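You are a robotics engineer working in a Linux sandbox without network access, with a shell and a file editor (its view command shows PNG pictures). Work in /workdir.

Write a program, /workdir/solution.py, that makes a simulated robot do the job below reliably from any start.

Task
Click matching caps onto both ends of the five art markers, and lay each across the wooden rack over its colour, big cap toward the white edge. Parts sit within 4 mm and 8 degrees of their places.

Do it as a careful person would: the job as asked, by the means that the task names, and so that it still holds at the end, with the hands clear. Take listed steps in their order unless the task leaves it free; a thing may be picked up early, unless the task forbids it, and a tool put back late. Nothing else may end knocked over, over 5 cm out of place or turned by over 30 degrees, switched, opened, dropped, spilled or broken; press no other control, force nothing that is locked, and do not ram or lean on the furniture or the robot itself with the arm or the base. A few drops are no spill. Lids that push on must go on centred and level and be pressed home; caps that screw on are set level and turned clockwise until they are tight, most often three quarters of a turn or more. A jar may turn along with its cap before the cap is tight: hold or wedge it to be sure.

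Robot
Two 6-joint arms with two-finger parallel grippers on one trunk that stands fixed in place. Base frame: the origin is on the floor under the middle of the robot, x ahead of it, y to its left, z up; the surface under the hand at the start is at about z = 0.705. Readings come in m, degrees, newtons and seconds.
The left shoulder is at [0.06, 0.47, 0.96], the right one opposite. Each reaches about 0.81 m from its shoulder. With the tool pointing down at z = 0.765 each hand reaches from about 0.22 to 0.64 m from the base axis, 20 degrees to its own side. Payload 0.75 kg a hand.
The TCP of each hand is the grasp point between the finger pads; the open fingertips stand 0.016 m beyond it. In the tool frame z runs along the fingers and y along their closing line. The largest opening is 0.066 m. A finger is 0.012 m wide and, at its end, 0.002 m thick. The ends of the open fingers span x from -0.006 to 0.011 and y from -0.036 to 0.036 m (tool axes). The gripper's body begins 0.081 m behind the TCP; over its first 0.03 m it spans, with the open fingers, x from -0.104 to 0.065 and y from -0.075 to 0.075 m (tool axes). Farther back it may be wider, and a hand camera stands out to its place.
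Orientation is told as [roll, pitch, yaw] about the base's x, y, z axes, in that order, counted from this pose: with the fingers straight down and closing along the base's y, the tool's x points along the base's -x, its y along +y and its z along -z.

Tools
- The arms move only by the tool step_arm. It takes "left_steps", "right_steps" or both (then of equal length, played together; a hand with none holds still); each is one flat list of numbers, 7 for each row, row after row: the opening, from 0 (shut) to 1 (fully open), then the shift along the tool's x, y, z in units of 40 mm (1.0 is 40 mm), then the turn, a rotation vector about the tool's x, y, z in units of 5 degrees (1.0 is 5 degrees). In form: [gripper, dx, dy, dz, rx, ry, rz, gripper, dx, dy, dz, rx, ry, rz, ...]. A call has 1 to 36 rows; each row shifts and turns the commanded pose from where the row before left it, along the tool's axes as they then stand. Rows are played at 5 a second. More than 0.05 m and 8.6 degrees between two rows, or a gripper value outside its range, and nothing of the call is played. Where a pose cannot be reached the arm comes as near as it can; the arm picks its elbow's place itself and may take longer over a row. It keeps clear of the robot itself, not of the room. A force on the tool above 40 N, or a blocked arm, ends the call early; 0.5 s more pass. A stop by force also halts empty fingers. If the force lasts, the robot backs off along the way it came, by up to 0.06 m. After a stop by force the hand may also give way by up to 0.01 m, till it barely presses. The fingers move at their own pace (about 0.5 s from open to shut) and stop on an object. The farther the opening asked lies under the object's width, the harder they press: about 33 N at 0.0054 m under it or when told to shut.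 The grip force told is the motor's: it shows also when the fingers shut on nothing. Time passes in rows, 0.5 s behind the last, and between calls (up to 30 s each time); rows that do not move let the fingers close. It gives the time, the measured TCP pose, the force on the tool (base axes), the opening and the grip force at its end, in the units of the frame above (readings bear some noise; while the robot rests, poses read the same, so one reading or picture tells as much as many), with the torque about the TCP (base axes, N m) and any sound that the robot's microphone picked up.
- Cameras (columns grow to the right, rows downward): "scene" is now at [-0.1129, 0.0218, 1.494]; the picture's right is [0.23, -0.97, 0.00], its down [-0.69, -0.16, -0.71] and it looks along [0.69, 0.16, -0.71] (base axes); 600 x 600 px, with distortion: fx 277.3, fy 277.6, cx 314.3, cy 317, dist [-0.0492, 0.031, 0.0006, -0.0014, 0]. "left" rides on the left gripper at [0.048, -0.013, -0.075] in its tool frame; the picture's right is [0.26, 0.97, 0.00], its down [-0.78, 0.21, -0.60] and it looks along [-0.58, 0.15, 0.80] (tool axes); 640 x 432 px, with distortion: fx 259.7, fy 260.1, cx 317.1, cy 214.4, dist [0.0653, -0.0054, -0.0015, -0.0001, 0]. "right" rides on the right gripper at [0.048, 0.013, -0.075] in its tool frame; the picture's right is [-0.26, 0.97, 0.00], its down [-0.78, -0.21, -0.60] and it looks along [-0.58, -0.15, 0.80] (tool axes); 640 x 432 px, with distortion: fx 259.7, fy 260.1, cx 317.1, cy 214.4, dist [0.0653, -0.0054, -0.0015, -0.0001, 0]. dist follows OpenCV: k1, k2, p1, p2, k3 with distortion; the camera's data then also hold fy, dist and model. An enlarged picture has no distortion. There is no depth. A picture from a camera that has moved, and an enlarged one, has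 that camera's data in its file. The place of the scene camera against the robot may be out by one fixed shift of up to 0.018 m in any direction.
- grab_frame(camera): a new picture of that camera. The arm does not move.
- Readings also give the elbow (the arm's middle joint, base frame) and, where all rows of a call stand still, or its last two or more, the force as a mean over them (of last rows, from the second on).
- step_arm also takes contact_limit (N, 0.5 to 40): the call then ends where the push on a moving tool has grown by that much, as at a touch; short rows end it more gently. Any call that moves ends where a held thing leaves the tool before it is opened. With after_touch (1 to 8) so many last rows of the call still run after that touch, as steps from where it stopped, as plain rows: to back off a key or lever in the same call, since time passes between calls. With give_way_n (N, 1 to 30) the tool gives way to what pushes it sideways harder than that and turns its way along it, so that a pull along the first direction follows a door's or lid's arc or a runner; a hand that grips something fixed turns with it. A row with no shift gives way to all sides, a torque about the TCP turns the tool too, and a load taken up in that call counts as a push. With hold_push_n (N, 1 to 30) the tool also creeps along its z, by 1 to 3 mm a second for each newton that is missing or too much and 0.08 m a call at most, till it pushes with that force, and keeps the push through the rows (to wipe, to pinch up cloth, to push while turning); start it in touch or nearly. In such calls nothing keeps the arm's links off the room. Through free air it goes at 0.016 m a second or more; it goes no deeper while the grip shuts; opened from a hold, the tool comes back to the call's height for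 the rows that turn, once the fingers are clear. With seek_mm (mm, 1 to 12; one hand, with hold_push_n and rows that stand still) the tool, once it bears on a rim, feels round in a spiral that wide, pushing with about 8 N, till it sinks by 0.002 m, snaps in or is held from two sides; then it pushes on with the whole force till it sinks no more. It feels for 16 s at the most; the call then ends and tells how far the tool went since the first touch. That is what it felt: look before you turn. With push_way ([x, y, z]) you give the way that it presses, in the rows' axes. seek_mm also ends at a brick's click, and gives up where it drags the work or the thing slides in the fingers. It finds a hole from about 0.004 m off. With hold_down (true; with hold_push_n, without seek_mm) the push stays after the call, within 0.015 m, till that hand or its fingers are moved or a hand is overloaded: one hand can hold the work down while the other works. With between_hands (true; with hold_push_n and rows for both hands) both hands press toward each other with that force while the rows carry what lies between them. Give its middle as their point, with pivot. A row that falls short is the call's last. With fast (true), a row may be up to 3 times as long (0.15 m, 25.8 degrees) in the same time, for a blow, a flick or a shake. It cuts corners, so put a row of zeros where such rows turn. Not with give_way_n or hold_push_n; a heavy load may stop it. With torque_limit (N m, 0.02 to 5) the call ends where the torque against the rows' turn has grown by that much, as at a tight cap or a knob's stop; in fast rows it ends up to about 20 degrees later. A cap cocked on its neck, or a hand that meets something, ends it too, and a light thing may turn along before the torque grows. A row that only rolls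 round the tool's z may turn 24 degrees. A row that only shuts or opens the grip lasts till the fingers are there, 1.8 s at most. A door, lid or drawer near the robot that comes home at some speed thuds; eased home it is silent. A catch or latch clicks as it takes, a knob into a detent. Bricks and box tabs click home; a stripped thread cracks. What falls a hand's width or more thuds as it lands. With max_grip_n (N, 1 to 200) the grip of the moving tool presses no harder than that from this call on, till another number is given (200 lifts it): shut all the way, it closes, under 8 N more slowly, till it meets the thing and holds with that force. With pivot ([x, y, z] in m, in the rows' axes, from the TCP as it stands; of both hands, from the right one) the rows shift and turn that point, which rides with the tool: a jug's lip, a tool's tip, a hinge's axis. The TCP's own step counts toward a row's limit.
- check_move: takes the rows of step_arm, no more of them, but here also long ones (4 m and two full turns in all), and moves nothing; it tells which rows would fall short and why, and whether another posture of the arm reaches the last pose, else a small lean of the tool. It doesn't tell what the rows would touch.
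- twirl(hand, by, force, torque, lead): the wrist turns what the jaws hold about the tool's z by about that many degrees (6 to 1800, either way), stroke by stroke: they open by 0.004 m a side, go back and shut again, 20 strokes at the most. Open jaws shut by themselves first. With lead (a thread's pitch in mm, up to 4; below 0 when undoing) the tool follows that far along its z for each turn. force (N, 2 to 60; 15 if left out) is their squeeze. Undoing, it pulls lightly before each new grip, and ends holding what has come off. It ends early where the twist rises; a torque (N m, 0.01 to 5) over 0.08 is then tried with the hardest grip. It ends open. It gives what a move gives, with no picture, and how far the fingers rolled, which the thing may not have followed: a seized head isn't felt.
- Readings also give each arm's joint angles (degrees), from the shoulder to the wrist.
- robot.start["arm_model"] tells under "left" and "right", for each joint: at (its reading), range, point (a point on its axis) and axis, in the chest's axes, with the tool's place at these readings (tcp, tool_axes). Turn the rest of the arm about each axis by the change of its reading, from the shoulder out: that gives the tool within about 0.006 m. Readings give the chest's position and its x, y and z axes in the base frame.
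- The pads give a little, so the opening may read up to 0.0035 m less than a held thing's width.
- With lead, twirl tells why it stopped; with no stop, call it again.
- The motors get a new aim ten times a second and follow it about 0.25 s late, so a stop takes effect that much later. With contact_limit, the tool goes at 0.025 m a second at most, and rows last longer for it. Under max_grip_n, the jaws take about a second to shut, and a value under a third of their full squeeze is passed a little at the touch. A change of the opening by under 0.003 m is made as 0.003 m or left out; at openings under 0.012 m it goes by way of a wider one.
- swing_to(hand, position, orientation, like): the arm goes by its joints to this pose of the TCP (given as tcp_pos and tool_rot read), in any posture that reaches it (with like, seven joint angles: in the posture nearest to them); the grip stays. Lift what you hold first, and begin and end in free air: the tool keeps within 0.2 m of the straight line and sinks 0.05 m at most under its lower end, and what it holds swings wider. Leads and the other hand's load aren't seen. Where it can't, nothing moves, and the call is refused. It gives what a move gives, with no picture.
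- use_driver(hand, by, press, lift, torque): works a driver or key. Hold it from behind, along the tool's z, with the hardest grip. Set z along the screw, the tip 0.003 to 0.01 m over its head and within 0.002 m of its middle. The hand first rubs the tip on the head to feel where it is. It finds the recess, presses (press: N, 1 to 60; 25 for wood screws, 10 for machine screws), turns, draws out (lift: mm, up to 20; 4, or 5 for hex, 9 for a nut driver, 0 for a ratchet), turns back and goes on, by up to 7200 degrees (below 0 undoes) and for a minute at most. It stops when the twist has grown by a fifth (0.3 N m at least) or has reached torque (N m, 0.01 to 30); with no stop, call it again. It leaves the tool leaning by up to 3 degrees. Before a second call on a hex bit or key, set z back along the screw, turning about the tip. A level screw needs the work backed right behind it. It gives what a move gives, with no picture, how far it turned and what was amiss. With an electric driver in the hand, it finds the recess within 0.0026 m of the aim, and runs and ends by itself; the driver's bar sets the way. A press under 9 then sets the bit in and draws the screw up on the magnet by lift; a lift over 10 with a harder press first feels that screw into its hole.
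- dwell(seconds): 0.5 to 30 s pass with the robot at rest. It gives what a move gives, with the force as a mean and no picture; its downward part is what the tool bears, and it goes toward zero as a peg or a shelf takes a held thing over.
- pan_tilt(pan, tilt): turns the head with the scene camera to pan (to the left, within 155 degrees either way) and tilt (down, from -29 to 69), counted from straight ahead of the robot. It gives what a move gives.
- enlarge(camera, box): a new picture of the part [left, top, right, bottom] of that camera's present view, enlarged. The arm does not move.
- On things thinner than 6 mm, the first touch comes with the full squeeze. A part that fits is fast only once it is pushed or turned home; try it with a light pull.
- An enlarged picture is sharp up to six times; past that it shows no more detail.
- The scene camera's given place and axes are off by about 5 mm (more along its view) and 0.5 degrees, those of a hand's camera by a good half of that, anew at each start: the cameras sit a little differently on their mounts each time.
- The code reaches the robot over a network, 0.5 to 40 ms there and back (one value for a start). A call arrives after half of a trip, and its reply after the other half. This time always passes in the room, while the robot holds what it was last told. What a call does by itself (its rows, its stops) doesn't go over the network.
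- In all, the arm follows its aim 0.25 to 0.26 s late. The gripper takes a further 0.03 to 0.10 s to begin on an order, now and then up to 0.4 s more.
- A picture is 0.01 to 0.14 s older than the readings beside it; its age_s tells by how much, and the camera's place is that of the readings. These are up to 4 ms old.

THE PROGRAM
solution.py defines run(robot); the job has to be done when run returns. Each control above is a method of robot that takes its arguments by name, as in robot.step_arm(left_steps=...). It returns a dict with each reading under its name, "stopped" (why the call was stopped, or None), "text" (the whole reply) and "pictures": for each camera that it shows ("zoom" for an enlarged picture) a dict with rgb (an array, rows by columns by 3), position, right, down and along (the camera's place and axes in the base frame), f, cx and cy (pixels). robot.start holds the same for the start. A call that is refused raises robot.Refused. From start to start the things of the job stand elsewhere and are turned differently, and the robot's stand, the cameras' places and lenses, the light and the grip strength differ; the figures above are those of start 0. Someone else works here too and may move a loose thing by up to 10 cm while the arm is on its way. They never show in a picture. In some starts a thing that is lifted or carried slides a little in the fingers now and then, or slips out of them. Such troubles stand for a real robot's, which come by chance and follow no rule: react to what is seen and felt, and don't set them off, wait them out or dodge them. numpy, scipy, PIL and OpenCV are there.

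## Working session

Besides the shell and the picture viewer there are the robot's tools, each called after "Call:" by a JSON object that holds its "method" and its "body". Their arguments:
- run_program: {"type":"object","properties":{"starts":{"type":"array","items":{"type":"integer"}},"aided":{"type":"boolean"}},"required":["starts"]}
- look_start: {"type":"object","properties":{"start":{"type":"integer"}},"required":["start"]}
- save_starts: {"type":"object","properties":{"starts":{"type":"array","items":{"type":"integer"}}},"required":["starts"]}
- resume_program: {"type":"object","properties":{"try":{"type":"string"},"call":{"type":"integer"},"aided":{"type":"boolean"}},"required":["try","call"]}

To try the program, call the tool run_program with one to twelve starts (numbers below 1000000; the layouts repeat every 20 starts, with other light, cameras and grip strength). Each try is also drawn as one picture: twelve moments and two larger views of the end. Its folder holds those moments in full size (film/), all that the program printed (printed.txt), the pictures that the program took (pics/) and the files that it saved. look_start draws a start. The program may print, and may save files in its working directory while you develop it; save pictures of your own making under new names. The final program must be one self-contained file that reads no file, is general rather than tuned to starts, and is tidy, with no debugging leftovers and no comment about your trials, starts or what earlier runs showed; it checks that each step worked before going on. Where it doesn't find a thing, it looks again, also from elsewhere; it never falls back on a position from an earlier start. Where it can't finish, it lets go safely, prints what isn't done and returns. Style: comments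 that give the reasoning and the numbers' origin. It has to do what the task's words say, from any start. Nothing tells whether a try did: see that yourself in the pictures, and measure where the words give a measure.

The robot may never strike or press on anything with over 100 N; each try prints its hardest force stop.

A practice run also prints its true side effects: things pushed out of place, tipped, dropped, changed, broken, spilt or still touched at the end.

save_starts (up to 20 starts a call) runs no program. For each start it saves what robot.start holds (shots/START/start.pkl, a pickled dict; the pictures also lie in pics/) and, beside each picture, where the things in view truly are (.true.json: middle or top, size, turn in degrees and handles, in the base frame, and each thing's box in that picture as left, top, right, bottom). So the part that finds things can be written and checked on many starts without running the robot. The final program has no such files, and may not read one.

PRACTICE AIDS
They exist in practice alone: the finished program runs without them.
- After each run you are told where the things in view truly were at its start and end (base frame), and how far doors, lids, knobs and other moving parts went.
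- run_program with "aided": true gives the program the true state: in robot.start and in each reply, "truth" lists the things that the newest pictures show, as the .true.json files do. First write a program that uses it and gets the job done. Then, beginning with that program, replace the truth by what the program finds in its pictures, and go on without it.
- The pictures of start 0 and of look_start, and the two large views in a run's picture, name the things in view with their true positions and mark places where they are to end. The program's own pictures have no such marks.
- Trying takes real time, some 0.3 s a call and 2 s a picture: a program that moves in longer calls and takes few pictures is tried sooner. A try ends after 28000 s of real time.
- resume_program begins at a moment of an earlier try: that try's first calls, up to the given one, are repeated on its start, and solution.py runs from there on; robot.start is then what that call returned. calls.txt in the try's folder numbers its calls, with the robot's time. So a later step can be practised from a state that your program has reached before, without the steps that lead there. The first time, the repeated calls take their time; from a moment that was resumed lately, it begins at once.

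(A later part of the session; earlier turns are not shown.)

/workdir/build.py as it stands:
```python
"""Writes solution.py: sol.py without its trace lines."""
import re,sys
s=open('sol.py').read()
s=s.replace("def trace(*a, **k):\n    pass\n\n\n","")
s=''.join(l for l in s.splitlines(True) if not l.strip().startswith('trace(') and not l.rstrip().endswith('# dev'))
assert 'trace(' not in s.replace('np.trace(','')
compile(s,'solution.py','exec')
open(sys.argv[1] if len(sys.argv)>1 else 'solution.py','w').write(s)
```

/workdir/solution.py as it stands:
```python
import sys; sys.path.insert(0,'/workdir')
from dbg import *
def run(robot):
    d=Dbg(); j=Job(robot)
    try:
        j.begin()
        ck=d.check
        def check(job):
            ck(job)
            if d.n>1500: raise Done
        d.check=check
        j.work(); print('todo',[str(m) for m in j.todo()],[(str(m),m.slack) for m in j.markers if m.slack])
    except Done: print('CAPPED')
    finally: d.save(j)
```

```bash
cd /workdir && sed -n 1380,1850p sol.py
```

```text
                options.append((min(now, 5) + min(later, HARD) + max(35 - gap / MM, 0) ** 2 / 100
                                + norm(place[:3, 3] - arm.hand()[:3, 3]), place))
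        # Only the likeliest spots get the slow check for the fingers' room.
        strain, roll, place = min(((rank + strain, roll, place) for rank, place in sorted(options, key=first)[:30]
                                   for strain, roll in [self.berth(arm, place, arm.grip)]), key=first, default=(np.inf, 0, 0))
        trace('lay_down', str(thing), len(options), strain, roll / DEG, strain < np.inf and (place[:3, 3], place[:2, 0]))
        if strain == np.inf:
            raise Trouble(f'there is no room to lay the {thing} down')
        self.hover(arm, place, roll)
        self.move({arm: hand_at(shift(z=0.035) @ place, arm.grip, roll)}, rest=1)
        self.observe([self.wrist_view(arm)], [arm])
        self.put(arm, place, roll, 1)
        self.make_room(arm)

    def empty_hands(self):
        for arm in self.arms:
            if arm.holds:
                self.lay_down(arm)

    def find_slot(self, arm, low, place):
        """Look at the rack from just above a slot, or with the hand leant where that hides the slot."""
        patch = apply(place, np.array([[-PATCH_X, 0, -SEATED], [PATCH_X, 0, -SEATED]]) * MM)
        floor = apply(low, arm.outline())[:, 2].min()
        leant = [low @ turn(y=lean * DEG) for lean in (-35, -20, 15, 30, 45)]
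        stations = [low] + [shift(z=max(0.025, floor - apply(H, arm.outline())[:, 2].min())) @ H for H in leant]

        def cost(H):
            return self.strain(arm, H) / 4 + 20 * (not arm.sees(H, patch)) + norm(between(low, H)[3:])
        for H in sorted(stations, key=cost)[:3]:
            if cost(H) < np.inf:
                self.move({arm: H}, rest=1)
                with suppress(Trouble):
                    return self.sight(arm, self.rack) @ slot(arm.holds.colour)
        raise Trouble('the rack is not where it was')

    def shelve(self, arm):
        """Lay the held marker in its slot. The notches centre it over the last 2.5 mm; only its place along them is ours."""
        marker = arm.holds
        place = self.rack.pose @ slot(marker.colour)
        strain, roll = self.berth(arm, place, arm.grip)
        trace('shelve', arm.side, strain, roll / DEG)
        if strain > HARD:
            self.lay_down(arm)
            raise Trouble(f'the {marker} cannot be put on the rack with this grasp')
        self.hover(arm, place, roll)
        low = hand_at(shift(z=0.035) @ place, arm.grip, roll)
        place = self.find_slot(arm, low, place)
        # The hand's errors change with its posture, so after a leant look they are measured again upright.
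        if norm(between(low, arm.hand())[3:]) > 10 * DEG:
            self.move({arm: hand_at(shift(z=0.035) @ place, arm.grip, roll)}, speed=15 * MM, rest=1)
            self.observe([self.wrist_view(arm)], [arm])
        self.rack.has.add(marker.colour)
        marker.shelved += 1
        self.put(arm, place, roll, 2.5)

    # ------------------------------------------------------------ capping

    def offset(self, left=None, right=None):
        """The cap's mouth against the marker's end: gap to home, two shifts and two tilts."""
        kind = self.right.holds.kind
        end = self.left.hand(left) @ self.left.grip @ seat(kind)
        mouth = inv(end) @ self.right.hand(right) @ self.right.grip @ shift(HALF[kind] * MM)
        return np.r_[mouth[:3, 3], -mouth[1:3, 0]]

    def advance(self, gap, stray=1.8, beside=(0, 0)):
        """Bring the cap to this gap, and within stray of the marker's axis or of a line beside it (all mm).
        False if something holds it back."""
        # Being in line matters more than the gap.
        aim, scale = np.r_[gap, beside, 0, 0] * MM, np.array([0.3 * MM, 0.1 * MM, 0.1 * MM, 0.2 * DEG, 0.2 * DEG])
        for _ in range(4):
            self.correct(self.arms, lambda left, right: (self.offset(left, right) - aim) / scale)
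            off = self.offset() / MM
            self.gap = off[0]
            trace('advance', gap, off[:3], self.offset()[3:] / DEG)
            if abs(off[0] - gap) < 2.5 and norm(off[1:3] - beside) < stray:
                return True
        return off[0] - gap < 4

    def cross_fit(self, arm, views, start=(0, 0, 0)):
        """Fit one hand, from this shift (mm) on, by its load in the other cameras and the other's load in its own."""
        other, H = self.other(arm), arm.hand()
        own = [view.camera == arm.side for view in views]
        eyes, load = [inv(self.camera(view.camera)) for view in views], other.hand() @ other.grip

        def place(x):
            hand = H @ twist(x)
            return [inv(hand @ arm.eye) @ load if mine else eye @ hand @ arm.grip for mine, eye in zip(own, eyes)]
        shapes = [(other if mine else arm).holds.shapes(view)[0] for mine, view in zip(own, views)]
        return Fit(shapes, place, np.repeat([12 * MM, DEG], 3), (14, 7, 4), np.r_[start, 0, 0, 0] * MM)

    def find_hand(self, arm, view, views):
        """In a new posture a hand may be farther off than a fit reaches: search 20 mm all round for a clearly better match.
        A cap's short outline also fits other things of its colour, so it must be the marker that matches better."""
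        self.find_grip(arm, view)
        best = max((self.cross_fit(arm, views, start) for start in product(range(-20, 21, 10), repeat=3)),
                   key=lambda fit: fit.hits.sum())
        trace('find_hand', arm.side, best.hits, [self.shown(view)[0] for view in views], best.x / UNITS)
        judges = [1, 2] if arm is self.left else [1]
        if best.hits[judges].sum() > 1.3 * sum(self.shown(views[i])[0] for i in judges) + 10:
            arm.loosen(5 * MM)
            J, cov = arm.doubt()
            arm.learn(J, cov, best.x, cov)

    def shown(self, view):
        """How many edge points of the held marker a picture shows where they should be, and how many it could show."""
        marker, at = self.left.holds, inv(self.camera(view.camera)) @ self.left.hand() @ self.left.grip
        points, *_, tried = find_edges(view, at, marker.edges(inv(at)[:3, 3]), marker.colour, 2)
        return len(points), tried

    def watch(self, afresh=False):
        """Measure cap against marker in three pictures, and tell whether they bear the result out.
        After a long move (afresh), what lies about first gives each hand's lean."""
        end = self.left.hand() @ self.left.grip @ seat(self.right.holds.kind)
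        views = [self.wrist_view(arm) for arm in self.arms] + [self.close_up(end[:3, 3])]
        for searched in (False, True):
            if afresh:
                self.observe(views, self.arms)
            for arm in self.arms:
                arm.loosen((2.5 if afresh else 1) * MM)
            self.observe(views, self.arms, lying=False)
            self.gap = self.offset()[0] / MM
            trace('watch', self.offset()[:3] / MM, self.offset()[3:] / DEG)
            # A true match shows the right camera over 40 % of the marker's outline, and the head, past the hands, 20 %.
            # The 25 points of the nib's holder can be as grey as the mat, so after a search they aren't insisted on.
            (near, of_near), (far, of_far) = map(self.shown, views[1:])
            trace('in_sight', near, of_near, far, of_far)
            matched = near > 0.4 * (of_near - 25 * searched) and far > 0.2 * of_far
            if matched or searched:
                return matched
            for arm, view in zip(self.arms, views):
                self.find_hand(arm, view, views)

    def camouflage(self, cap):
        """A cost for a pose where the head camera sees the cap against something of its own colour, and loses its outline."""
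        eye, held = self.head[:3, 3], self.right.holds
        rays = apply(cap, np.vstack([held.axis(), held.axis() + [20 * MM, 0, 0]])) - eye
        behind = eye + rays * (MAT + REST['rack'] * MM - eye[2]) / rays[:, 2:]
        # It is clear of a patch from 28 mm on: half of its width, half of the patch's, and a margin.
        return max(28 - norm(self.painted(held.colour)[:, None] - behind).min(initial=1) / MM, 0) ** 2 / 200

    def meet(self):
        """Bring marker and cap into line in the air, the hands rolled apart, where both arms can push well."""
        kind, options = self.right.holds.kind, []
        apart = {arm: shift(0, 0.07 * arm.outward, 0.02) for arm in self.arms}
        # Midway between the shoulders, and low over the mat in case something falls. The grippers' bodies are wider
        # than the two grips are apart, so the hands roll 93 degrees apart; their cameras then also see different sides.
        for x, y, yaw in product((0.39, 0.36, 0.33, 0.3), (0, -0.04, 0.04), range(-30, 31, 10)):
            end = shift(x, y, 0.8) @ turn(z=yaw * DEG)
            cap = end @ turn(x=45 * DEG) @ shift((NIB[kind] + 25 + HALF[kind]) * MM) @ turn(z=np.pi)
            hands = {self.left: end @ turn(x=-48 * DEG) @ inv(seat(kind)) @ inv(self.left.grip),
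                     self.right: cap @ inv(self.right.grip)}
            detour = ((x - 0.39) / 0.08) ** 2 + (y / 0.06) ** 2 + (yaw / 12) ** 2
            efforts = [max(self.effort(arm, H), self.strain(arm, apart[arm] @ H)) for arm, H in hands.items()]
            options.append((sum(efforts) + detour + self.camouflage(cap), hands))
        hands = min(options, key=first)[1]
        self.travel({arm: apart[arm] @ H for arm, H in hands.items()})
        self.move(hands, speed=12 * MM, rest=1)
        for arm, H in hands.items():
            self.settle(arm, H, (4, 4, 4))
        # Until the first cap is on, the errors in this posture are unknown: measure them while still far apart.
        if not any(marker.has for marker in self.markers):
            self.watch(afresh=True)
        self.advance(NIB[kind] + 15, 4)

    def slide_on(self):
        """Thread the cap over the nib in short steps, measuring before the nib's tip and twice on the way."""
        kind = self.right.holds.kind
        self.advance(NIB[kind] + 7)
        if not self.watch(afresh=True):
            return False
        self.advance(NIB[kind] + 4, 1.2)
        for gaps in (np.linspace(NIB[kind] + 1, NIB[kind] - 5, 3), np.linspace(NIB[kind] - 6, GUIDE[kind], 5)):
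            # The narrower mouth is 5 mm in radius: farther off than that, the nib has passed outside the cap.
            if not (all(self.advance(gap) for gap in gaps) and self.watch() and norm(self.offset()[1:3]) < 5 * MM):
                return False
        return True

    def draw_off(self):
        """Take the cap straight back, off the nib or from beside it."""
        off = self.offset() / MM
        for gap in np.linspace(off[0], NIB[self.right.holds.kind] + 7, 4)[1:]:
            self.advance(gap, 4, off[1:3])

    def push(self, arm, point, force):
        """The change of an arm's aim that makes it push with this force at this point, by the joints' springs."""
        return arm.chain(arm.q)[1].T @ np.r_[force, np.cross(point - arm.hand()[:3, 3], force)] / arm.STIFFNESS

    def press(self):
        """Push cap and marker together, ever harder, until they click or slide. Tell whether the cap is at its seat.
        The force readings are mostly friction, so the push is set by the joints' springs instead."""
        end, seated = self.left.hand() @ self.left.grip @ seat(self.right.holds.kind), None
        for force, more in zip(FORCES, np.diff(FORCES, prepend=0)):
            self.drive({arm: arm.aim + self.push(arm, end[:3, 3], end[:3, 0] * more * arm.outward) for arm in self.arms},
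                       speed=3 * MM, rest=1)
            self.gap = self.offset()[0] / MM
            trace('press', force, self.offset()[:3] / MM, self.offset()[3:] / DEG, self.reply['left_contact_force'], self.reply['right_contact_force'])
            # 12 N overcome the arms' friction. A cap that is still 4 mm off by then has caught on something, and
            # hands that close in by 3.5 mm more without a click are sliding along the parts.
            if seated is None and force >= 12:
                seated = self.gap
            if self.snaps or (seated is not None and (seated > 4 or self.gap < seated - 3.5)):
                break
        self.relax()
        return self.snaps or (seated < 4 and self.gap > OVERRUN)

    def click(self):
        """Put the cap in the right hand on the marker in the left. Both hands then hold the marker."""
        left, right = self.arms
        marker, cap = left.holds, right.holds
        self.meet()
        self.snaps = 0
        for _ in range(4):
            try:
                if (self.gap < GUIDE[cap.kind] + 3 or self.slide_on()) and self.press():
                    break
                self.draw_off()
            except Trouble as trouble:
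                print(trouble)
                if self.snaps or not (left.holds and right.holds):
                    break
                self.gap = self.offset()[0] / MM
        trace('clicked', str(cap), self.snaps, round(self.gap, 1))
        # A cap that is over the nib without a click stays on, to be pressed home later.
        if self.snaps or (left.holds and OVERRUN < self.gap < (NIB[cap.kind] if right.holds else GUIDE[cap.kind])):
            marker.has.add(cap.kind)
            if not self.snaps:
                marker.slack.add(cap.kind)
            if right.holds:
                right.holds, right.grip = marker, marker_in(cap.kind, right.grip)
            return
        if left.holds and right.holds:
            # It may be the wrong way round.
            cap.mouth_seen = False
            self.recover()
            self.empty_hands()
        raise Trouble(f'the {cap} has not gone on')

    def press_down(self, marker, low, stance):
        """Push ever harder on the upright marker's top with the right hand's shut fingertips, until its loose caps click."""
        left, right = self.arms
        high, = set(END) - {low}

        def top():
            return (left.hand() @ left.grip @ face(high))[:3, 3]

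        def above(gap):
            return poke(top() + UP * gap * MM, left.hand(), *stance)
        right.opening = 0
        self.travel({right: above(60)})
        self.observe([self.wrist_view(right)], [right])
        # The cap's end is only 13 to 16 mm wide: measure twice on the way down.
        for gap in (35, 14):
            self.settle(right, above(gap), (2, 2, 3))
            for arm in self.arms:
                arm.loosen(MM)
            self.observe([self.wrist_view(arm) for arm in self.arms], self.arms)
        for gap in (6, 1):
            self.settle(right, above(gap), (1.2, 1.2, 2))
        aim = top()
        try:
            # The shoulder's friction swallows over a third of a downward push, so here the steps go on to nearly twice
            # as much, until the reading comes within 7 N of the robot's stop.
            for more in np.diff(np.r_[FORCES, 33:58:2], prepend=0):
                tip = apply(right.hand(), TIP)
                stray = (tip - aim) / MM
                trace('poke', more, stray, (top() - aim) / MM, self.reply['left_contact_force'], self.reply['right_contact_force'])
                # Stop before the fingertips slide off the cap's end; until then, steer them back with 0.3 N a millimetre.
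                if self.snaps >= len(marker.slack) or norm(stray / [7, 7, 14]) > 1 or right.force > 33:
                    break
                self.drive({right: right.aim + self.push(right, tip, np.r_[-0.3 * stray[:2], -more])}, speed=3 * MM, rest=1)
        finally:
            self.relax()
            self.withdraw(right)

    def squeeze(self, marker):
        """Click home caps that are too stiff for the fingers' friction: stand the marker on the mat and press on its top."""
        left, right = self.arms
        low, grip = footing(marker)
        strain, roll = self.berth(left, marker.pose, grip, marker)
        trace('squeeze', str(marker), low, strain, roll / DEG)
        # Where the left hand can't take it in that grip, it is first laid somewhere better.
        if strain > HARD:
            arm = min(self.arms, key=lambda arm: self.grasps(arm, marker)[0][0])
            self.fetch(arm, marker)
            return self.lay_down(arm)
        if marker.play is ADRIFT:
            self.peek(left, marker)
        self.pick(left, marker, grip, roll)
        self.snaps, marker.squeezed = 0, marker.squeezed + 1
        stages, roll, stance = self.raising(marker, low)

        def hand(at, height):
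            return shift(z=height * MM) @ hand_at(at, left.grip, roll)
        self.travel({left: hand(stages[0], 60)})
        self.observe([self.wrist_view(left)], [left])
        for at in stages:
            self.move({left: hand(at, 6)}, speed=10 * MM, rest=1)
        for _ in range(3):
            with suppress(Trouble):
                self.observe([self.wrist_view(left), self.close_up(stages[-1][:3, 3])], [left])
                self.settle(left, hand(stages[-1], 0), (3, 3, 1.5))
                self.press_down(marker, low, stance)
            self.make_room(right)
            if self.snaps >= len(marker.slack):
                marker.slack = set()
                break
        for at in stages[::-1]:
            self.move({left: hand(at, 8)}, speed=10 * MM, rest=1)

    # ------------------------------------------------------------ the job

    def fetch(self, arm, thing, later=lambda grip: 0):
        """Pick a thing up with the grasp that is easiest now and later. later(grip): the strain of what comes next."""
        self.make_room(self.other(arm))
        # A hand that hasn't been measured yet may be centimetres off, so it first looks from a safe distance.
        measured = arm.fingers and arm.error.any()
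        if not measured or thing.play is ADRIFT or (thing.kind in END and not thing.mouth_seen):
            self.peek(arm, thing)
        options = [(now + min(later(grip), HARD), grip, roll) for now, grip, roll in self.grasps(arm, thing)]
        strain, grip, roll = min(options, key=first)
        trace('plan', str(thing), arm.side, round(strain, 1), 'tilt', round(np.arcsin(grip[2, 0]) / DEG), 'way', round(grip[0, 0]), 'roll', round(roll / DEG))
        if strain == np.inf:
            raise Trouble(f'the {thing} is out of reach')
        self.pick(arm, thing, grip, roll)

    def relay(self, arm, thing):
        """Where the other arm reaches a thing much better, let it bring the thing over. Tell whether it did."""
        helper, strain = self.other(arm), self.grasps(arm, thing)[0][0]
        if strain < 12 or strain < self.grasps(helper, thing)[0][0] + 8:
            return False
        self.empty_hands()
        self.fetch(helper, thing)
        self.lay_down(helper)
        return True

    def finish(self, marker):
        """Take one marker from whatever state it is in to the rack. After a detour it returns early, to be called anew."""
        left, right = self.arms
        caps = [self.caps[kind, marker.colour] for kind in END if kind not in marker.has]
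        for thing in [self.rack, marker] + caps:
            if thing in self.loose() and not thing.seen and not self.search(thing):
                marker.rounds += 2
                self.empty_hands()
                raise Trouble(f'the {thing} is nowhere to be seen')
        for arm, needs in ((left, [marker]), (right, caps or [marker])):
            if arm.holds and arm.holds not in needs:
                return self.lay_down(arm)
            if caps and any(self.relay(arm, thing) for thing in needs if thing is not arm.holds):
                return
        if self.to_squeeze(marker):
            if left.holds or right.holds:
                return self.empty_hands()
            self.squeeze(marker)
            if not left.holds:
                return
        # Which hand can lay it on the rack depends on how the rack is turned: the left by the barrel, or the right
        # by the last cap.
        place = self.rack.pose @ slot(marker.colour)

        def by_barrel(arm, grip):
            return self.berth(arm, place, grip, marker)[0]

        def by_cap(cap, grip):
            return HANDOVER + by_barrel(right, marker_in(cap.kind, grip))
        if not (caps or left.holds or right.holds):
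            arm = min(self.arms, key=lambda arm: min(now + min(by_barrel(arm, grip), HARD)
                                                     for now, grip, _ in self.grasps(arm, marker)))
            self.fetch(arm, marker, lambda grip: by_barrel(arm, grip))
        if caps and not right.holds:
            for cap in caps:
                if not cap.mouth_seen:
                    self.make_room(left)
                    self.peek(right, cap)
        # The cap by which the right hand could best do that goes on last.
        ease = {cap: np.inf if cap is right.holds else min(now + by_cap(cap, grip) for now, grip, _ in self.grasps(right, cap))
                for cap in caps}
        caps.sort(key=lambda cap: (cap is not right.holds, -ease[cap]))
        if caps and not left.holds:
            self.fetch(left, marker, lambda grip: min(by_barrel(left, grip), ease[caps[-1]]))
        for cap in caps:
            stay = by_barrel(left, left.grip) if cap is caps[-1] else 0
            if not right.holds:
                self.fetch(right, cap, lambda grip: min(stay, by_cap(cap, grip)) if stay > HANDOVER else 0)
            self.click()
            if not (left.holds and right.holds):
                raise Trouble(f'one hand has lost the {marker}')
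            self.let_go(left if stay > HANDOVER + by_barrel(right, right.grip) and not marker.slack else right)
        if self.to_squeeze(marker):
            return self.lay_down(left)
        self.shelve(left if left.holds else right)

    def recover(self):
        """Bring both hands up into free air, and make the robot's aim known again by an absolute move."""
        if self.left.holds and self.left.holds is self.right.holds:
            self.let_go(self.right)
        for arm in self.arms:
            if not arm.holds and arm.lowest() < 0.82:
                self.jaws(arm, RELEASE)
                self.withdraw(arm)
        self.make_room(*self.arms)
        for arm in self.arms:
            arm.aim = arm.q + arm.lead(arm.q)
            self.anchor(arm)

    def todo(self):
        """The markers that aren't capped and in place."""
        return [marker for marker in self.markers if self.misfit(marker) > 1]

    def begin(self):
        for arm in self.arms:
            self.swing(arm, arm.solve(self.aside(arm)))
        self.first_look()

    def work(self):
        """Survey and do the next marker until all are done, or have used up their rounds."""
        troubles = 0
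        for _ in range(6 * ROUNDS):
            try:
                if troubles:
                    self.recover()
                self.survey()
                # What has gone wrong twice running would likely do so again with the same grips.
                if troubles % 3 == 2:
                    self.empty_hands()
                trace('checkpoint', self)
                todo = [marker for marker in self.todo() if marker.rounds < ROUNDS]
                if not todo:
                    return
                marker = max(todo, key=self.urgency)
                marker.rounds += 1
                self.finish(marker)
                troubles = 0
            except (Trouble, self.robot.Refused, np.linalg.LinAlgError) as trouble:
                print(f'{trouble}: looking again')
                troubles += 1

    def stop(self):
        """Lay down whatever is still held, and take the hands clear."""
        for _ in range(3):
            with suppress(Trouble, self.robot.Refused):
                if self.left.holds or self.right.holds:
                    self.recover()
                    self.empty_hands()
                return self.make_room(*self.arms)

    def report(self):
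        for marker in self.markers:
            faults = [f'its {kind} cap is not on' for kind in END if kind not in marker.has]
            faults += [f'its {kind} cap was not heard to click' for kind in marker.slack]
            faults += ['it is not in its place on the rack'] * (marker in self.todo())
            print(f'{marker}: ' + ('not done: ' + ', '.join(faults) if faults else 'done'))

    def urgency(self, marker):
        """What is in hand comes first, and one that keeps failing lets the others go ahead. Otherwise the far slots
        come first, so that the arm doesn't lean over a marker that is done."""
        held = any(arm.holds and arm.holds.colour == marker.colour for arm in self.arms)
        far = norm((self.rack.pose @ slot(marker.colour))[:3, 3] - self.left.points[1]) if self.rack.seen else 0
        return held, -(marker.rounds // 5), far


def run(robot):
    job = Job(robot)
    try:
        job.begin()
        job.work()
    except (Trouble, robot.Refused) as trouble:
        print(trouble)
    job.stop()
    job.report()
```

Call:
{"method": "run_program", "body": {"starts": [409,512,515,517], "aided": true}}

```text
start 409: the program ran to its end; ended at 1517 s after 912 calls; force stops 0; side effects: none; picture: runs/044_start409/film.png
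truly, at the start (base frame, m): wooden marker rack middle [0.527, 0.07, 0.725], turned 78.0 degrees; red art marker middle [0.422, 0.245, 0.721], turned 106.0 degrees; yellow art marker middle [0.331, 0.24, 0.721], turned 115.0 degrees; green art marker middle [0.27, 0.225, 0.721], turned 107.0 degrees; blue art marker middle [0.479, 0.23, 0.721], turned 113.0 degrees; purple art marker middle [0.377, 0.22, 0.721], turned 111.0 degrees; big red art marker cap middle [0.37, -0.133, 0.722], turned 118.0 degrees; small red art marker cap middle [0.31, -0.241, 0.721], turned 107.0 degrees; big yellow art marker cap middle [0.264, -0.138, 0.722], turned 108.0 degrees; small yellow art marker cap middle [0.468, -0.245, 0.721], turned 84.0 degrees; big green art marker cap middle [0.472, -0.138, 0.722], turned 121.0 degrees; small green art marker cap middle [0.367, -0.25, 0.721], turned 88.0 degrees; big blue art marker cap middle [0.322, -0.153, 0.722], turned 126.0 degrees; small blue art marker cap middle [0.413, -0.235, 0.721], turned 102.0 degrees; big purple art marker cap middle [0.415, -0.148, 0.722], turned 104.0 degrees; small purple art marker cap middle [0.266, -0.247, 0.721], turned 92.0 degrees
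truly, at the end (base frame, m): wooden marker rack middle [0.529, 0.069, 0.725], turned 78.0 degrees; red art marker middle [0.469, 0.089, 0.743], turned -15.0 degrees; yellow art marker middle [0.5, 0.083, 0.74], turned -16.0 degrees; green art marker middle [0.531, 0.075, 0.737], turned -20.0 degrees; blue art marker middle [0.562, 0.07, 0.734], turned -15.0 degrees; purple art marker middle [0.594, 0.064, 0.731], turned 169.0 degrees; big red art marker cap middle [0.478, 0.136, 0.742], turned 169.0 degrees; small red art marker cap middle [0.454, 0.016, 0.744], turned -11.0 degrees; big yellow art marker cap middle [0.51, 0.131, 0.739], turned 168.0 degrees; small yellow art marker cap middle [0.485, 0.01, 0.741], turned -11.0 degrees; big green art marker cap middle [0.541, 0.122, 0.736], turned 169.0 degrees; small green art marker cap middle [0.516, 0.002, 0.738], turned -11.0 degrees; big blue art marker cap middle [0.572, 0.117, 0.733], turned 170.0 degrees; small blue art marker cap middle [0.547, -0.004, 0.735], turned -11.0 degrees; big purple art marker cap middle [0.603, 0.111, 0.73], turned 164.0 degrees; small purple art marker cap middle [0.579, -0.01, 0.733], turned -15.0 degrees
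todo [] []

start 512: the program ran to its end; ended at 1120 s after 772 calls; force stops 0; side effects: none; picture: runs/044_start512/film.png
truly, at the start (base frame, m): wooden marker rack middle [0.498, 0.065, 0.726], turned -125.0 degrees; red art marker middle [0.422, 0.245, 0.721], turned 105.0 degrees; yellow art marker middle [0.331, 0.24, 0.721], turned 114.0 degrees; green art marker middle [0.27, 0.225, 0.721], turned 106.0 degrees; blue art marker middle [0.479, 0.23, 0.721], turned 112.0 degrees; purple art marker middle [0.377, 0.22, 0.721], turned 110.0 degrees; big red art marker cap middle [0.37, -0.133, 0.722], turned 116.0 degrees; small red art marker cap middle [0.31, -0.241, 0.721], turned 107.0 degrees; big yellow art marker cap middle [0.264, -0.138, 0.722], turned 106.0 degrees; small yellow art marker cap middle [0.468, -0.245, 0.721], turned 84.0 degrees; big green art marker cap middle [0.473, -0.138, 0.722], turned 119.0 degrees; small green art marker cap middle [0.367, -0.25, 0.721], turned 88.0 degrees; big blue art marker cap middle [0.322, -0.152, 0.722], turned 124.0 degrees; small blue art marker cap middle [0.413, -0.235, 0.721], turned 102.0 degrees; big purple art marker cap middle [0.415, -0.148, 0.722], turned 102.0 degrees; small purple art marker cap middle [0.266, -0.247, 0.721], turned 92.0 degrees
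truly, at the end (base frame, m): wooden marker rack middle [0.498, 0.065, 0.726], turned -125.0 degrees; red art marker middle [0.546, 0.022, 0.738], turned 145.0 degrees; yellow art marker middle [0.519, 0.04, 0.738], turned -35.0 degrees; green art marker middle [0.493, 0.058, 0.738], turned -35.0 degrees; blue art marker middle [0.467, 0.077, 0.738], turned 145.0 degrees; purple art marker middle [0.441, 0.095, 0.738], turned -35.0 degrees; big red art marker cap middle [0.519, -0.018, 0.738], turned -34.0 degrees; small red art marker cap middle [0.588, 0.084, 0.738], turned -35.0 degrees; big yellow art marker cap middle [0.492, 0.0, 0.738], turned -35.0 degrees; small yellow art marker cap middle [0.562, 0.102, 0.738], turned 145.0 degrees; big green art marker cap middle [0.466, 0.019, 0.738], turned -35.0 degrees; small green art marker cap middle [0.536, 0.12, 0.738], turned 145.0 degrees; big blue art marker cap middle [0.44, 0.038, 0.738], turned -35.0 degrees; small blue art marker cap middle [0.51, 0.139, 0.738], turned 145.0 degrees; big purple art marker cap middle [0.414, 0.055, 0.738], turned -35.0 degrees; small purple art marker cap middle [0.483, 0.157, 0.738], turned 145.0 degrees
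todo [] []

start 515: the program ran to its end; ended at 1080 s after 740 calls; force stops 0; side effects: none; picture: runs/044_start515/film.png
truly, at the start (base frame, m): wooden marker rack middle [0.459, 0.076, 0.726], turned -1.0 degrees; red art marker middle [0.572, 0.295, 0.721], turned 79.0 degrees; yellow art marker middle [0.481, 0.29, 0.721], turned 88.0 degrees; green art marker middle [0.42, 0.275, 0.721], turned 80.0 degrees; blue art marker middle [0.629, 0.28, 0.721], turned 86.0 degrees; purple art marker middle [0.527, 0.27, 0.721], turned 84.0 degrees; big red art marker cap middle [0.52, -0.083, 0.722], turned 85.0 degrees; small red art marker cap middle [0.46, -0.191, 0.721], turned 104.0 degrees; big yellow art marker cap middle [0.414, -0.088, 0.722], turned 74.0 degrees; small yellow art marker cap middle [0.618, -0.195, 0.721], turned 81.0 degrees; big green art marker cap middle [0.622, -0.088, 0.722], turned 88.0 degrees; small green art marker cap middle [0.517, -0.2, 0.721], turned 85.0 degrees; big blue art marker cap middle [0.472, -0.103, 0.722], turned 94.0 degrees; small blue art marker cap middle [0.563, -0.185, 0.721], turned 99.0 degrees; big purple art marker cap middle [0.565, -0.098, 0.722], turned 70.0 degrees; small purple art marker cap middle [0.416, -0.197, 0.721], turned 89.0 degrees
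truly, at the end (base frame, m): wooden marker rack middle [0.459, 0.076, 0.726], turned -1.0 degrees; red art marker middle [0.468, 0.139, 0.738], turned -91.0 degrees; yellow art marker middle [0.467, 0.107, 0.738], turned -91.0 degrees; green art marker middle [0.466, 0.075, 0.738], turned -91.0 degrees; blue art marker middle [0.465, 0.043, 0.738], turned -91.0 degrees; purple art marker middle [0.465, 0.011, 0.738], turned -91.0 degrees; big red art marker cap middle [0.516, 0.138, 0.738], turned 89.0 degrees; small red art marker cap middle [0.393, 0.141, 0.738], turned -91.0 degrees; big yellow art marker cap middle [0.515, 0.106, 0.738], turned 89.0 degrees; small yellow art marker cap middle [0.392, 0.109, 0.738], turned -91.0 degrees; big green art marker cap middle [0.514, 0.074, 0.738], turned 89.0 degrees; small green art marker cap middle [0.391, 0.077, 0.738], turned -91.0 degrees; big blue art marker cap middle [0.513, 0.042, 0.738], turned 89.0 degrees; small blue art marker cap middle [0.39, 0.045, 0.738], turned -91.0 degrees; big purple art marker cap middle [0.513, 0.01, 0.738], turned 89.0 degrees; small purple art marker cap middle [0.39, 0.013, 0.738], turned -91.0 degrees
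todo [] []

start 517: the program ran to its end; ended at 1096 s after 739 calls; force stops 0; side effects: none; picture: runs/044_start517/film.png
truly, at the start (base frame, m): wooden marker rack middle [0.569, -0.089, 0.726], turned -21.0 degrees; red art marker middle [0.523, 0.15, 0.721], turned 101.0 degrees; yellow art marker middle [0.432, 0.145, 0.721], turned 110.0 degrees; green art marker middle [0.371, 0.129, 0.721], turned 102.0 degrees; blue art marker middle [0.58, 0.136, 0.721], turned 108.0 degrees; purple art marker middle [0.478, 0.125, 0.721], turned 106.0 degrees; big red art marker cap middle [0.474, -0.228, 0.722], turned 111.0 degrees; small red art marker cap middle [0.415, -0.336, 0.721], turned 107.0 degrees; big yellow art marker cap middle [0.368, -0.234, 0.722], turned 101.0 degrees; small yellow art marker cap middle [0.573, -0.34, 0.721], turned 84.0 degrees; big green art marker cap middle [0.576, -0.232, 0.722], turned 114.0 degrees; small green art marker cap middle [0.472, -0.345, 0.721], turned 88.0 degrees; big blue art marker cap middle [0.426, -0.248, 0.722], turned 120.0 degrees; small blue art marker cap middle [0.518, -0.33, 0.721], turned 102.0 degrees; big purple art marker cap middle [0.519, -0.243, 0.722], turned 97.0 degrees; small purple art marker cap middle [0.371, -0.343, 0.721], turned 92.0 degrees
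truly, at the end (base frame, m): wooden marker rack middle [0.569, -0.089, 0.726], turned -21.0 degrees; red art marker middle [0.6, -0.032, 0.738], turned 69.0 degrees; yellow art marker middle [0.587, -0.061, 0.738], turned 69.0 degrees; green art marker middle [0.575, -0.091, 0.738], turned 69.0 degrees; blue art marker middle [0.565, -0.122, 0.738], turned 69.0 degrees; purple art marker middle [0.554, -0.151, 0.738], turned 69.0 degrees; big red art marker cap middle [0.645, -0.049, 0.738], turned -111.0 degrees; small red art marker cap middle [0.53, -0.006, 0.738], turned 69.0 degrees; big yellow art marker cap middle [0.632, -0.078, 0.738], turned -111.0 degrees; small yellow art marker cap middle [0.517, -0.035, 0.738], turned 69.0 degrees; big green art marker cap middle [0.62, -0.108, 0.738], turned -111.0 degrees; small green art marker cap middle [0.505, -0.065, 0.738], turned 69.0 degrees; big blue art marker cap middle [0.61, -0.138, 0.738], turned -111.0 degrees; small blue art marker cap middle [0.495, -0.095, 0.738], turned 69.0 degrees; big purple art marker cap middle [0.598, -0.168, 0.738], turned -110.0 degrees; small purple art marker cap middle [0.483, -0.125, 0.738], turned -111.0 degrees
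todo [] []
```

```bash
cd /workdir; for s in 409 512 515 517; do echo == $s; grep -E "PRINT|clicked|squeeze|raising|STOPPED" runs/044_start$s/out.txt | cut -c1-200; done; grep poke runs/044_start409/out.txt | cut -c1-200 | tail -40
```

```text
== 409
[77] clicked big purple cap 1 -1.1
[131] clicked small purple cap 1 -0.3
[228] clicked big blue cap 0 -4.3
[285] clicked small blue cap 1 -0.4
[318] squeeze blue marker small 0.0 0.0
[329] raising 971 1.0 (array([ 0.26, -0.06,  0.79]), array([-0.32, -0.56]), np.float64(0.0), array([ 15., -90.]))
[459] clicked big green cap 1 0.5
[512] clicked small green cap 1 1.5
[596] clicked big yellow cap 1 -2.3
[651] clicked small yellow cap 1 -1.9
[740] clicked big red cap 1 -3.4
[794] clicked small red cap 0 -7.8
[825] squeeze red marker big 0.0 0.0
[836] raising 1104 1.0 (array([ 0.26, -0.06,  0.79]), array([-0.32, -0.56]), np.float64(0.0), array([ 15., -90.]))
== 512
[80] clicked small red cap 1 -0.9
[132] clicked big red cap 1 -1.1
[222] clicked small yellow cap 1 -0.7
[273] clicked big yellow cap 1 -1.6
[364] clicked small green cap 1 0.5
[413] clicked big green cap 1 -1.2
[498] clicked small blue cap 1 -0.4
[548] clicked big blue cap 1 -0.8
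[634] clicked small purple cap 1 -0.9
[747] clicked big purple cap 1 -1.0
== 515
[90] clicked big purple cap 1 -2.3
[139] clicked small purple cap 1 0.5
[228] clicked big blue cap 1 -0.7
[279] clicked small blue cap 1 0.1
[371] clicked big green cap 1 -4.5
[425] clicked small green cap 1 0.5
[512] clicked big yellow cap 1 -1.0
[568] clicked small yellow cap 1 -1.4
[659] clicked big red cap 1 -1.8
[713] clicked small red cap 1 -2.4
== 517
[89] clicked big purple cap 1 -1.7
[145] clicked small purple cap 1 -0.7
[235] clicked big blue cap 1 -1.1
[286] clicked small blue cap 1 -0.0
[377] clicked big green cap 1 -1.0
[427] clicked small green cap 1 -0.4
[519] clicked big yellow cap 1 -1.1
[567] clicked small yellow cap 1 0.3
[659] clicked big red cap 1 -1.6
[711] clicked small red cap 1 -1.5
[354] poke 3.0 [1.01 0.74 1.92] [0. 0. 0.] [3.2, -2.0, -1.8] [5.5, 8.4, 2.5]
[355] poke 3.0 [-0.6  -0.03  0.84] [0. 0. 0.] [2.5, -2.6, -1.8] [2.2, 3.3, 0.4]
[356] poke 3.0 [-1.37 -1.96 -1.07] [0. 0. 0.] [1.2, -2.5, -1.5] [0.5, 0.8, 2.1]
[357] poke 3.0 [-1.65 -2.37 -1.96] [-0.25  0.12 -0.13] [2.5, -2.1, -1.4] [3.3, 7.7, 7.8]
[358] poke 3.0 [-1.6  -2.95 -2.27] [-0.25  0.22 -0.23] [1.6, -1.7, -0.6] [1.3, 2.3, 8.1]
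[359] poke 1.5 [-1.47 -2.72 -2.37] [-0.25  0.22 -0.33] [1.6, -1.9, -1.8] [1.7, 3.6, 10.5]
[360] poke 1.5 [-1.61 -2.89 -2.46] [-0.15  0.32 -0.33] [2.3, -1.4, -0.8] [1.8, 6.9, 14.5]
[361] poke 1.5 [-1.48 -2.77 -2.45] [-0.15  0.32 -0.33] [2.0, 0.2, -0.3] [0.9, 3.4, 14.7]
[362] poke 1.5 [-1.28 -2.96 -2.25] [-0.04  0.32 -0.53] [1.8, -0.7, -1.8] [1.9, 3.9, 14.6]
[363] poke 1.5 [-1.28 -2.86 -2.25] [ 0.05  0.32 -0.53] [1.6, -1.0, -2.0] [1.0, 5.6, 16.3]
[364] poke 1.5 [-1.38 -3.1  -2.36] [ 0.08  0.3  -0.53] [2.4, -1.1, -1.3] [-1.9, -3.3, 14.0]
[365] poke 1.5 [-1.38 -3.1  -2.36] [ 0.18  0.4  -0.53] [1.3, -0.6, -0.8] [-0.7, -1.8, 16.6]
[366] poke 1.5 [-1.48 -3.31 -2.35] [ 0.18  0.4  -0.53] [0.4, -0.4, -1.1] [-3.1, -6.8, 14.0]
[367] poke 1.5 [-1.46 -3.34 -2.46] [ 0.15  0.42 -0.53] [-0.4, 2.6, -0.8] [-1.5, -3.3, 17.9]
[368] poke 1.5 [-1.36 -3.23 -2.46] [ 0.22  0.43 -0.53] [-0.4, 2.6, 0.3] [0.8, 2.7, 20.3]
[369] poke 1.5 [-1.14 -2.91 -2.46] [ 0.15  0.31 -0.57] [0.5, 2.2, 0.3] [-2.1, -5.5, 19.2]
[370] poke 1.5 [-1.65 -2.95 -3.46] [-0.05  0.01 -0.57] [0.1, 1.4, -0.9] [-1.2, -3.3, 20.8]
[867] poke 3.0 [-0.31 -0.82  0.37] [0. 0. 0.] [-0.2, -0.6, 2.3] [-5.1, -13.0, -0.1]
[868] poke 3.0 [-1.02 -0.95 -1.23] [0. 0. 0.] [-0.7, -0.3, 2.0] [-4.1, -6.6, 1.4]
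[869] poke 3.0 [-1.3  -2.14 -2.94] [ 0.  -0.  -0.1] [0.0, 0.6, 2.0] [-5.1, -10.5, 2.3]
[870] poke 3.0 [-1.19 -2.05 -3.04] [ 0.  -0.  -0.1] [0.2, -0.1, 2.2] [-3.6, -6.3, 6.8]
[871] poke 3.0 [-0.94 -1.35 -3.25] [ 0.31  0.05 -0.1 ] [-0.4, -0.5, 2.8] [-1.9, -4.6, 9.5]
[872] poke 1.5 [-0.92 -1.57 -3.45] [ 0.41  0.06 -0.1 ] [-0.3, 0.5, 1.5] [-1.2, -1.7, 11.6]
[873] poke 1.5 [-1.13 -1.71 -3.76] [ 0.19  0.16 -0.43] [4.1, -3.4, 1.1] [-1.5, -0.3, 13.7]
[874] poke 1.5 [-0.85 -1.25 -3.75] [ 0.25  0.23 -0.53] [3.4, -2.7, 1.1] [-2.5, -2.2, 13.9]
[875] poke 1.5 [-1.04 -1.7  -3.96] [ 0.35  0.33 -0.53] [2.5, -2.8, 2.0] [-0.9, -2.7, 15.4]
[876] poke 1.5 [-0.78 -1.51 -3.94] [ 0.48  0.41 -0.63] [2.3, -2.7, 1.7] [-3.1, -2.3, 16.3]
[877] poke 1.5 [-0.78 -1.61 -4.04] [ 0.38  0.61 -0.72] [2.7, -1.6, 2.0] [0.6, 2.7, 19.5]
[878] poke 1.5 [-0.78 -1.61 -4.14] [ 0.38  0.61 -0.72] [2.4, -2.1, 1.8] [-3.2, -3.6, 18.4]
[879] poke 1.5 [-0.67 -1.61 -4.64] [ 0.34  0.49 -0.63] [2.4, -6.9, 0.6] [2.6, 7.2, 17.1]
```

View /workdir/runs/044_start409/film.png

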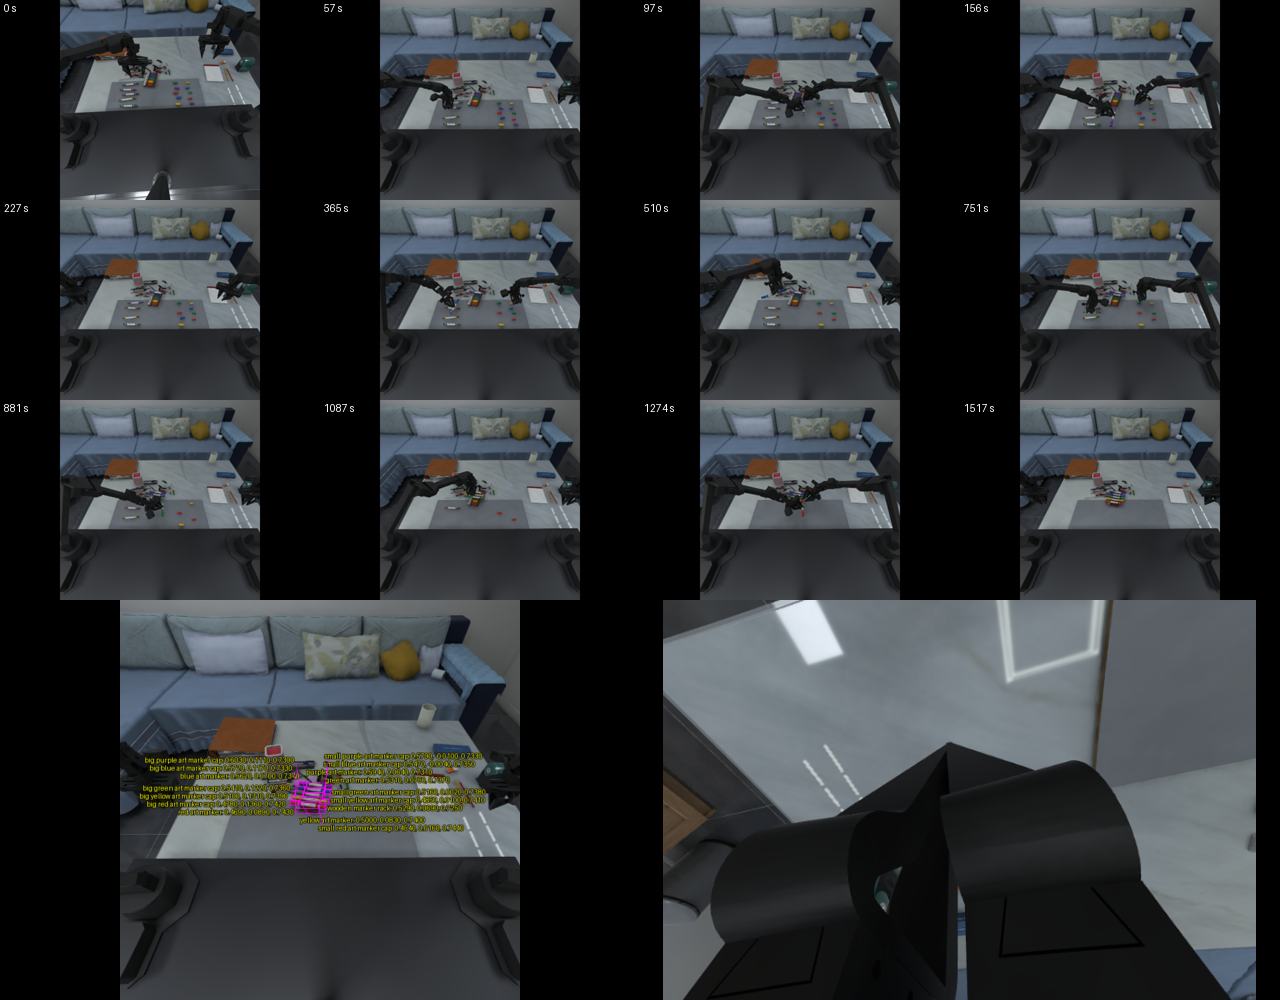

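```bash
cd /workdir && python3 build.py && cp solution.py old/solution_f3.py && grep -n -E "trace|# dev|truth|open\(|pickle" solution.py; python3 -m pyflakes solution.py 2>&1 | head; wc -l solution.py
```

```text
1181:        if len(views) == 1 and np.trace(blocks[arms[0]][:3, :3]) > (6 * MM) ** 2:
python3.13: No module named pyflakes
1817 solution.py
```

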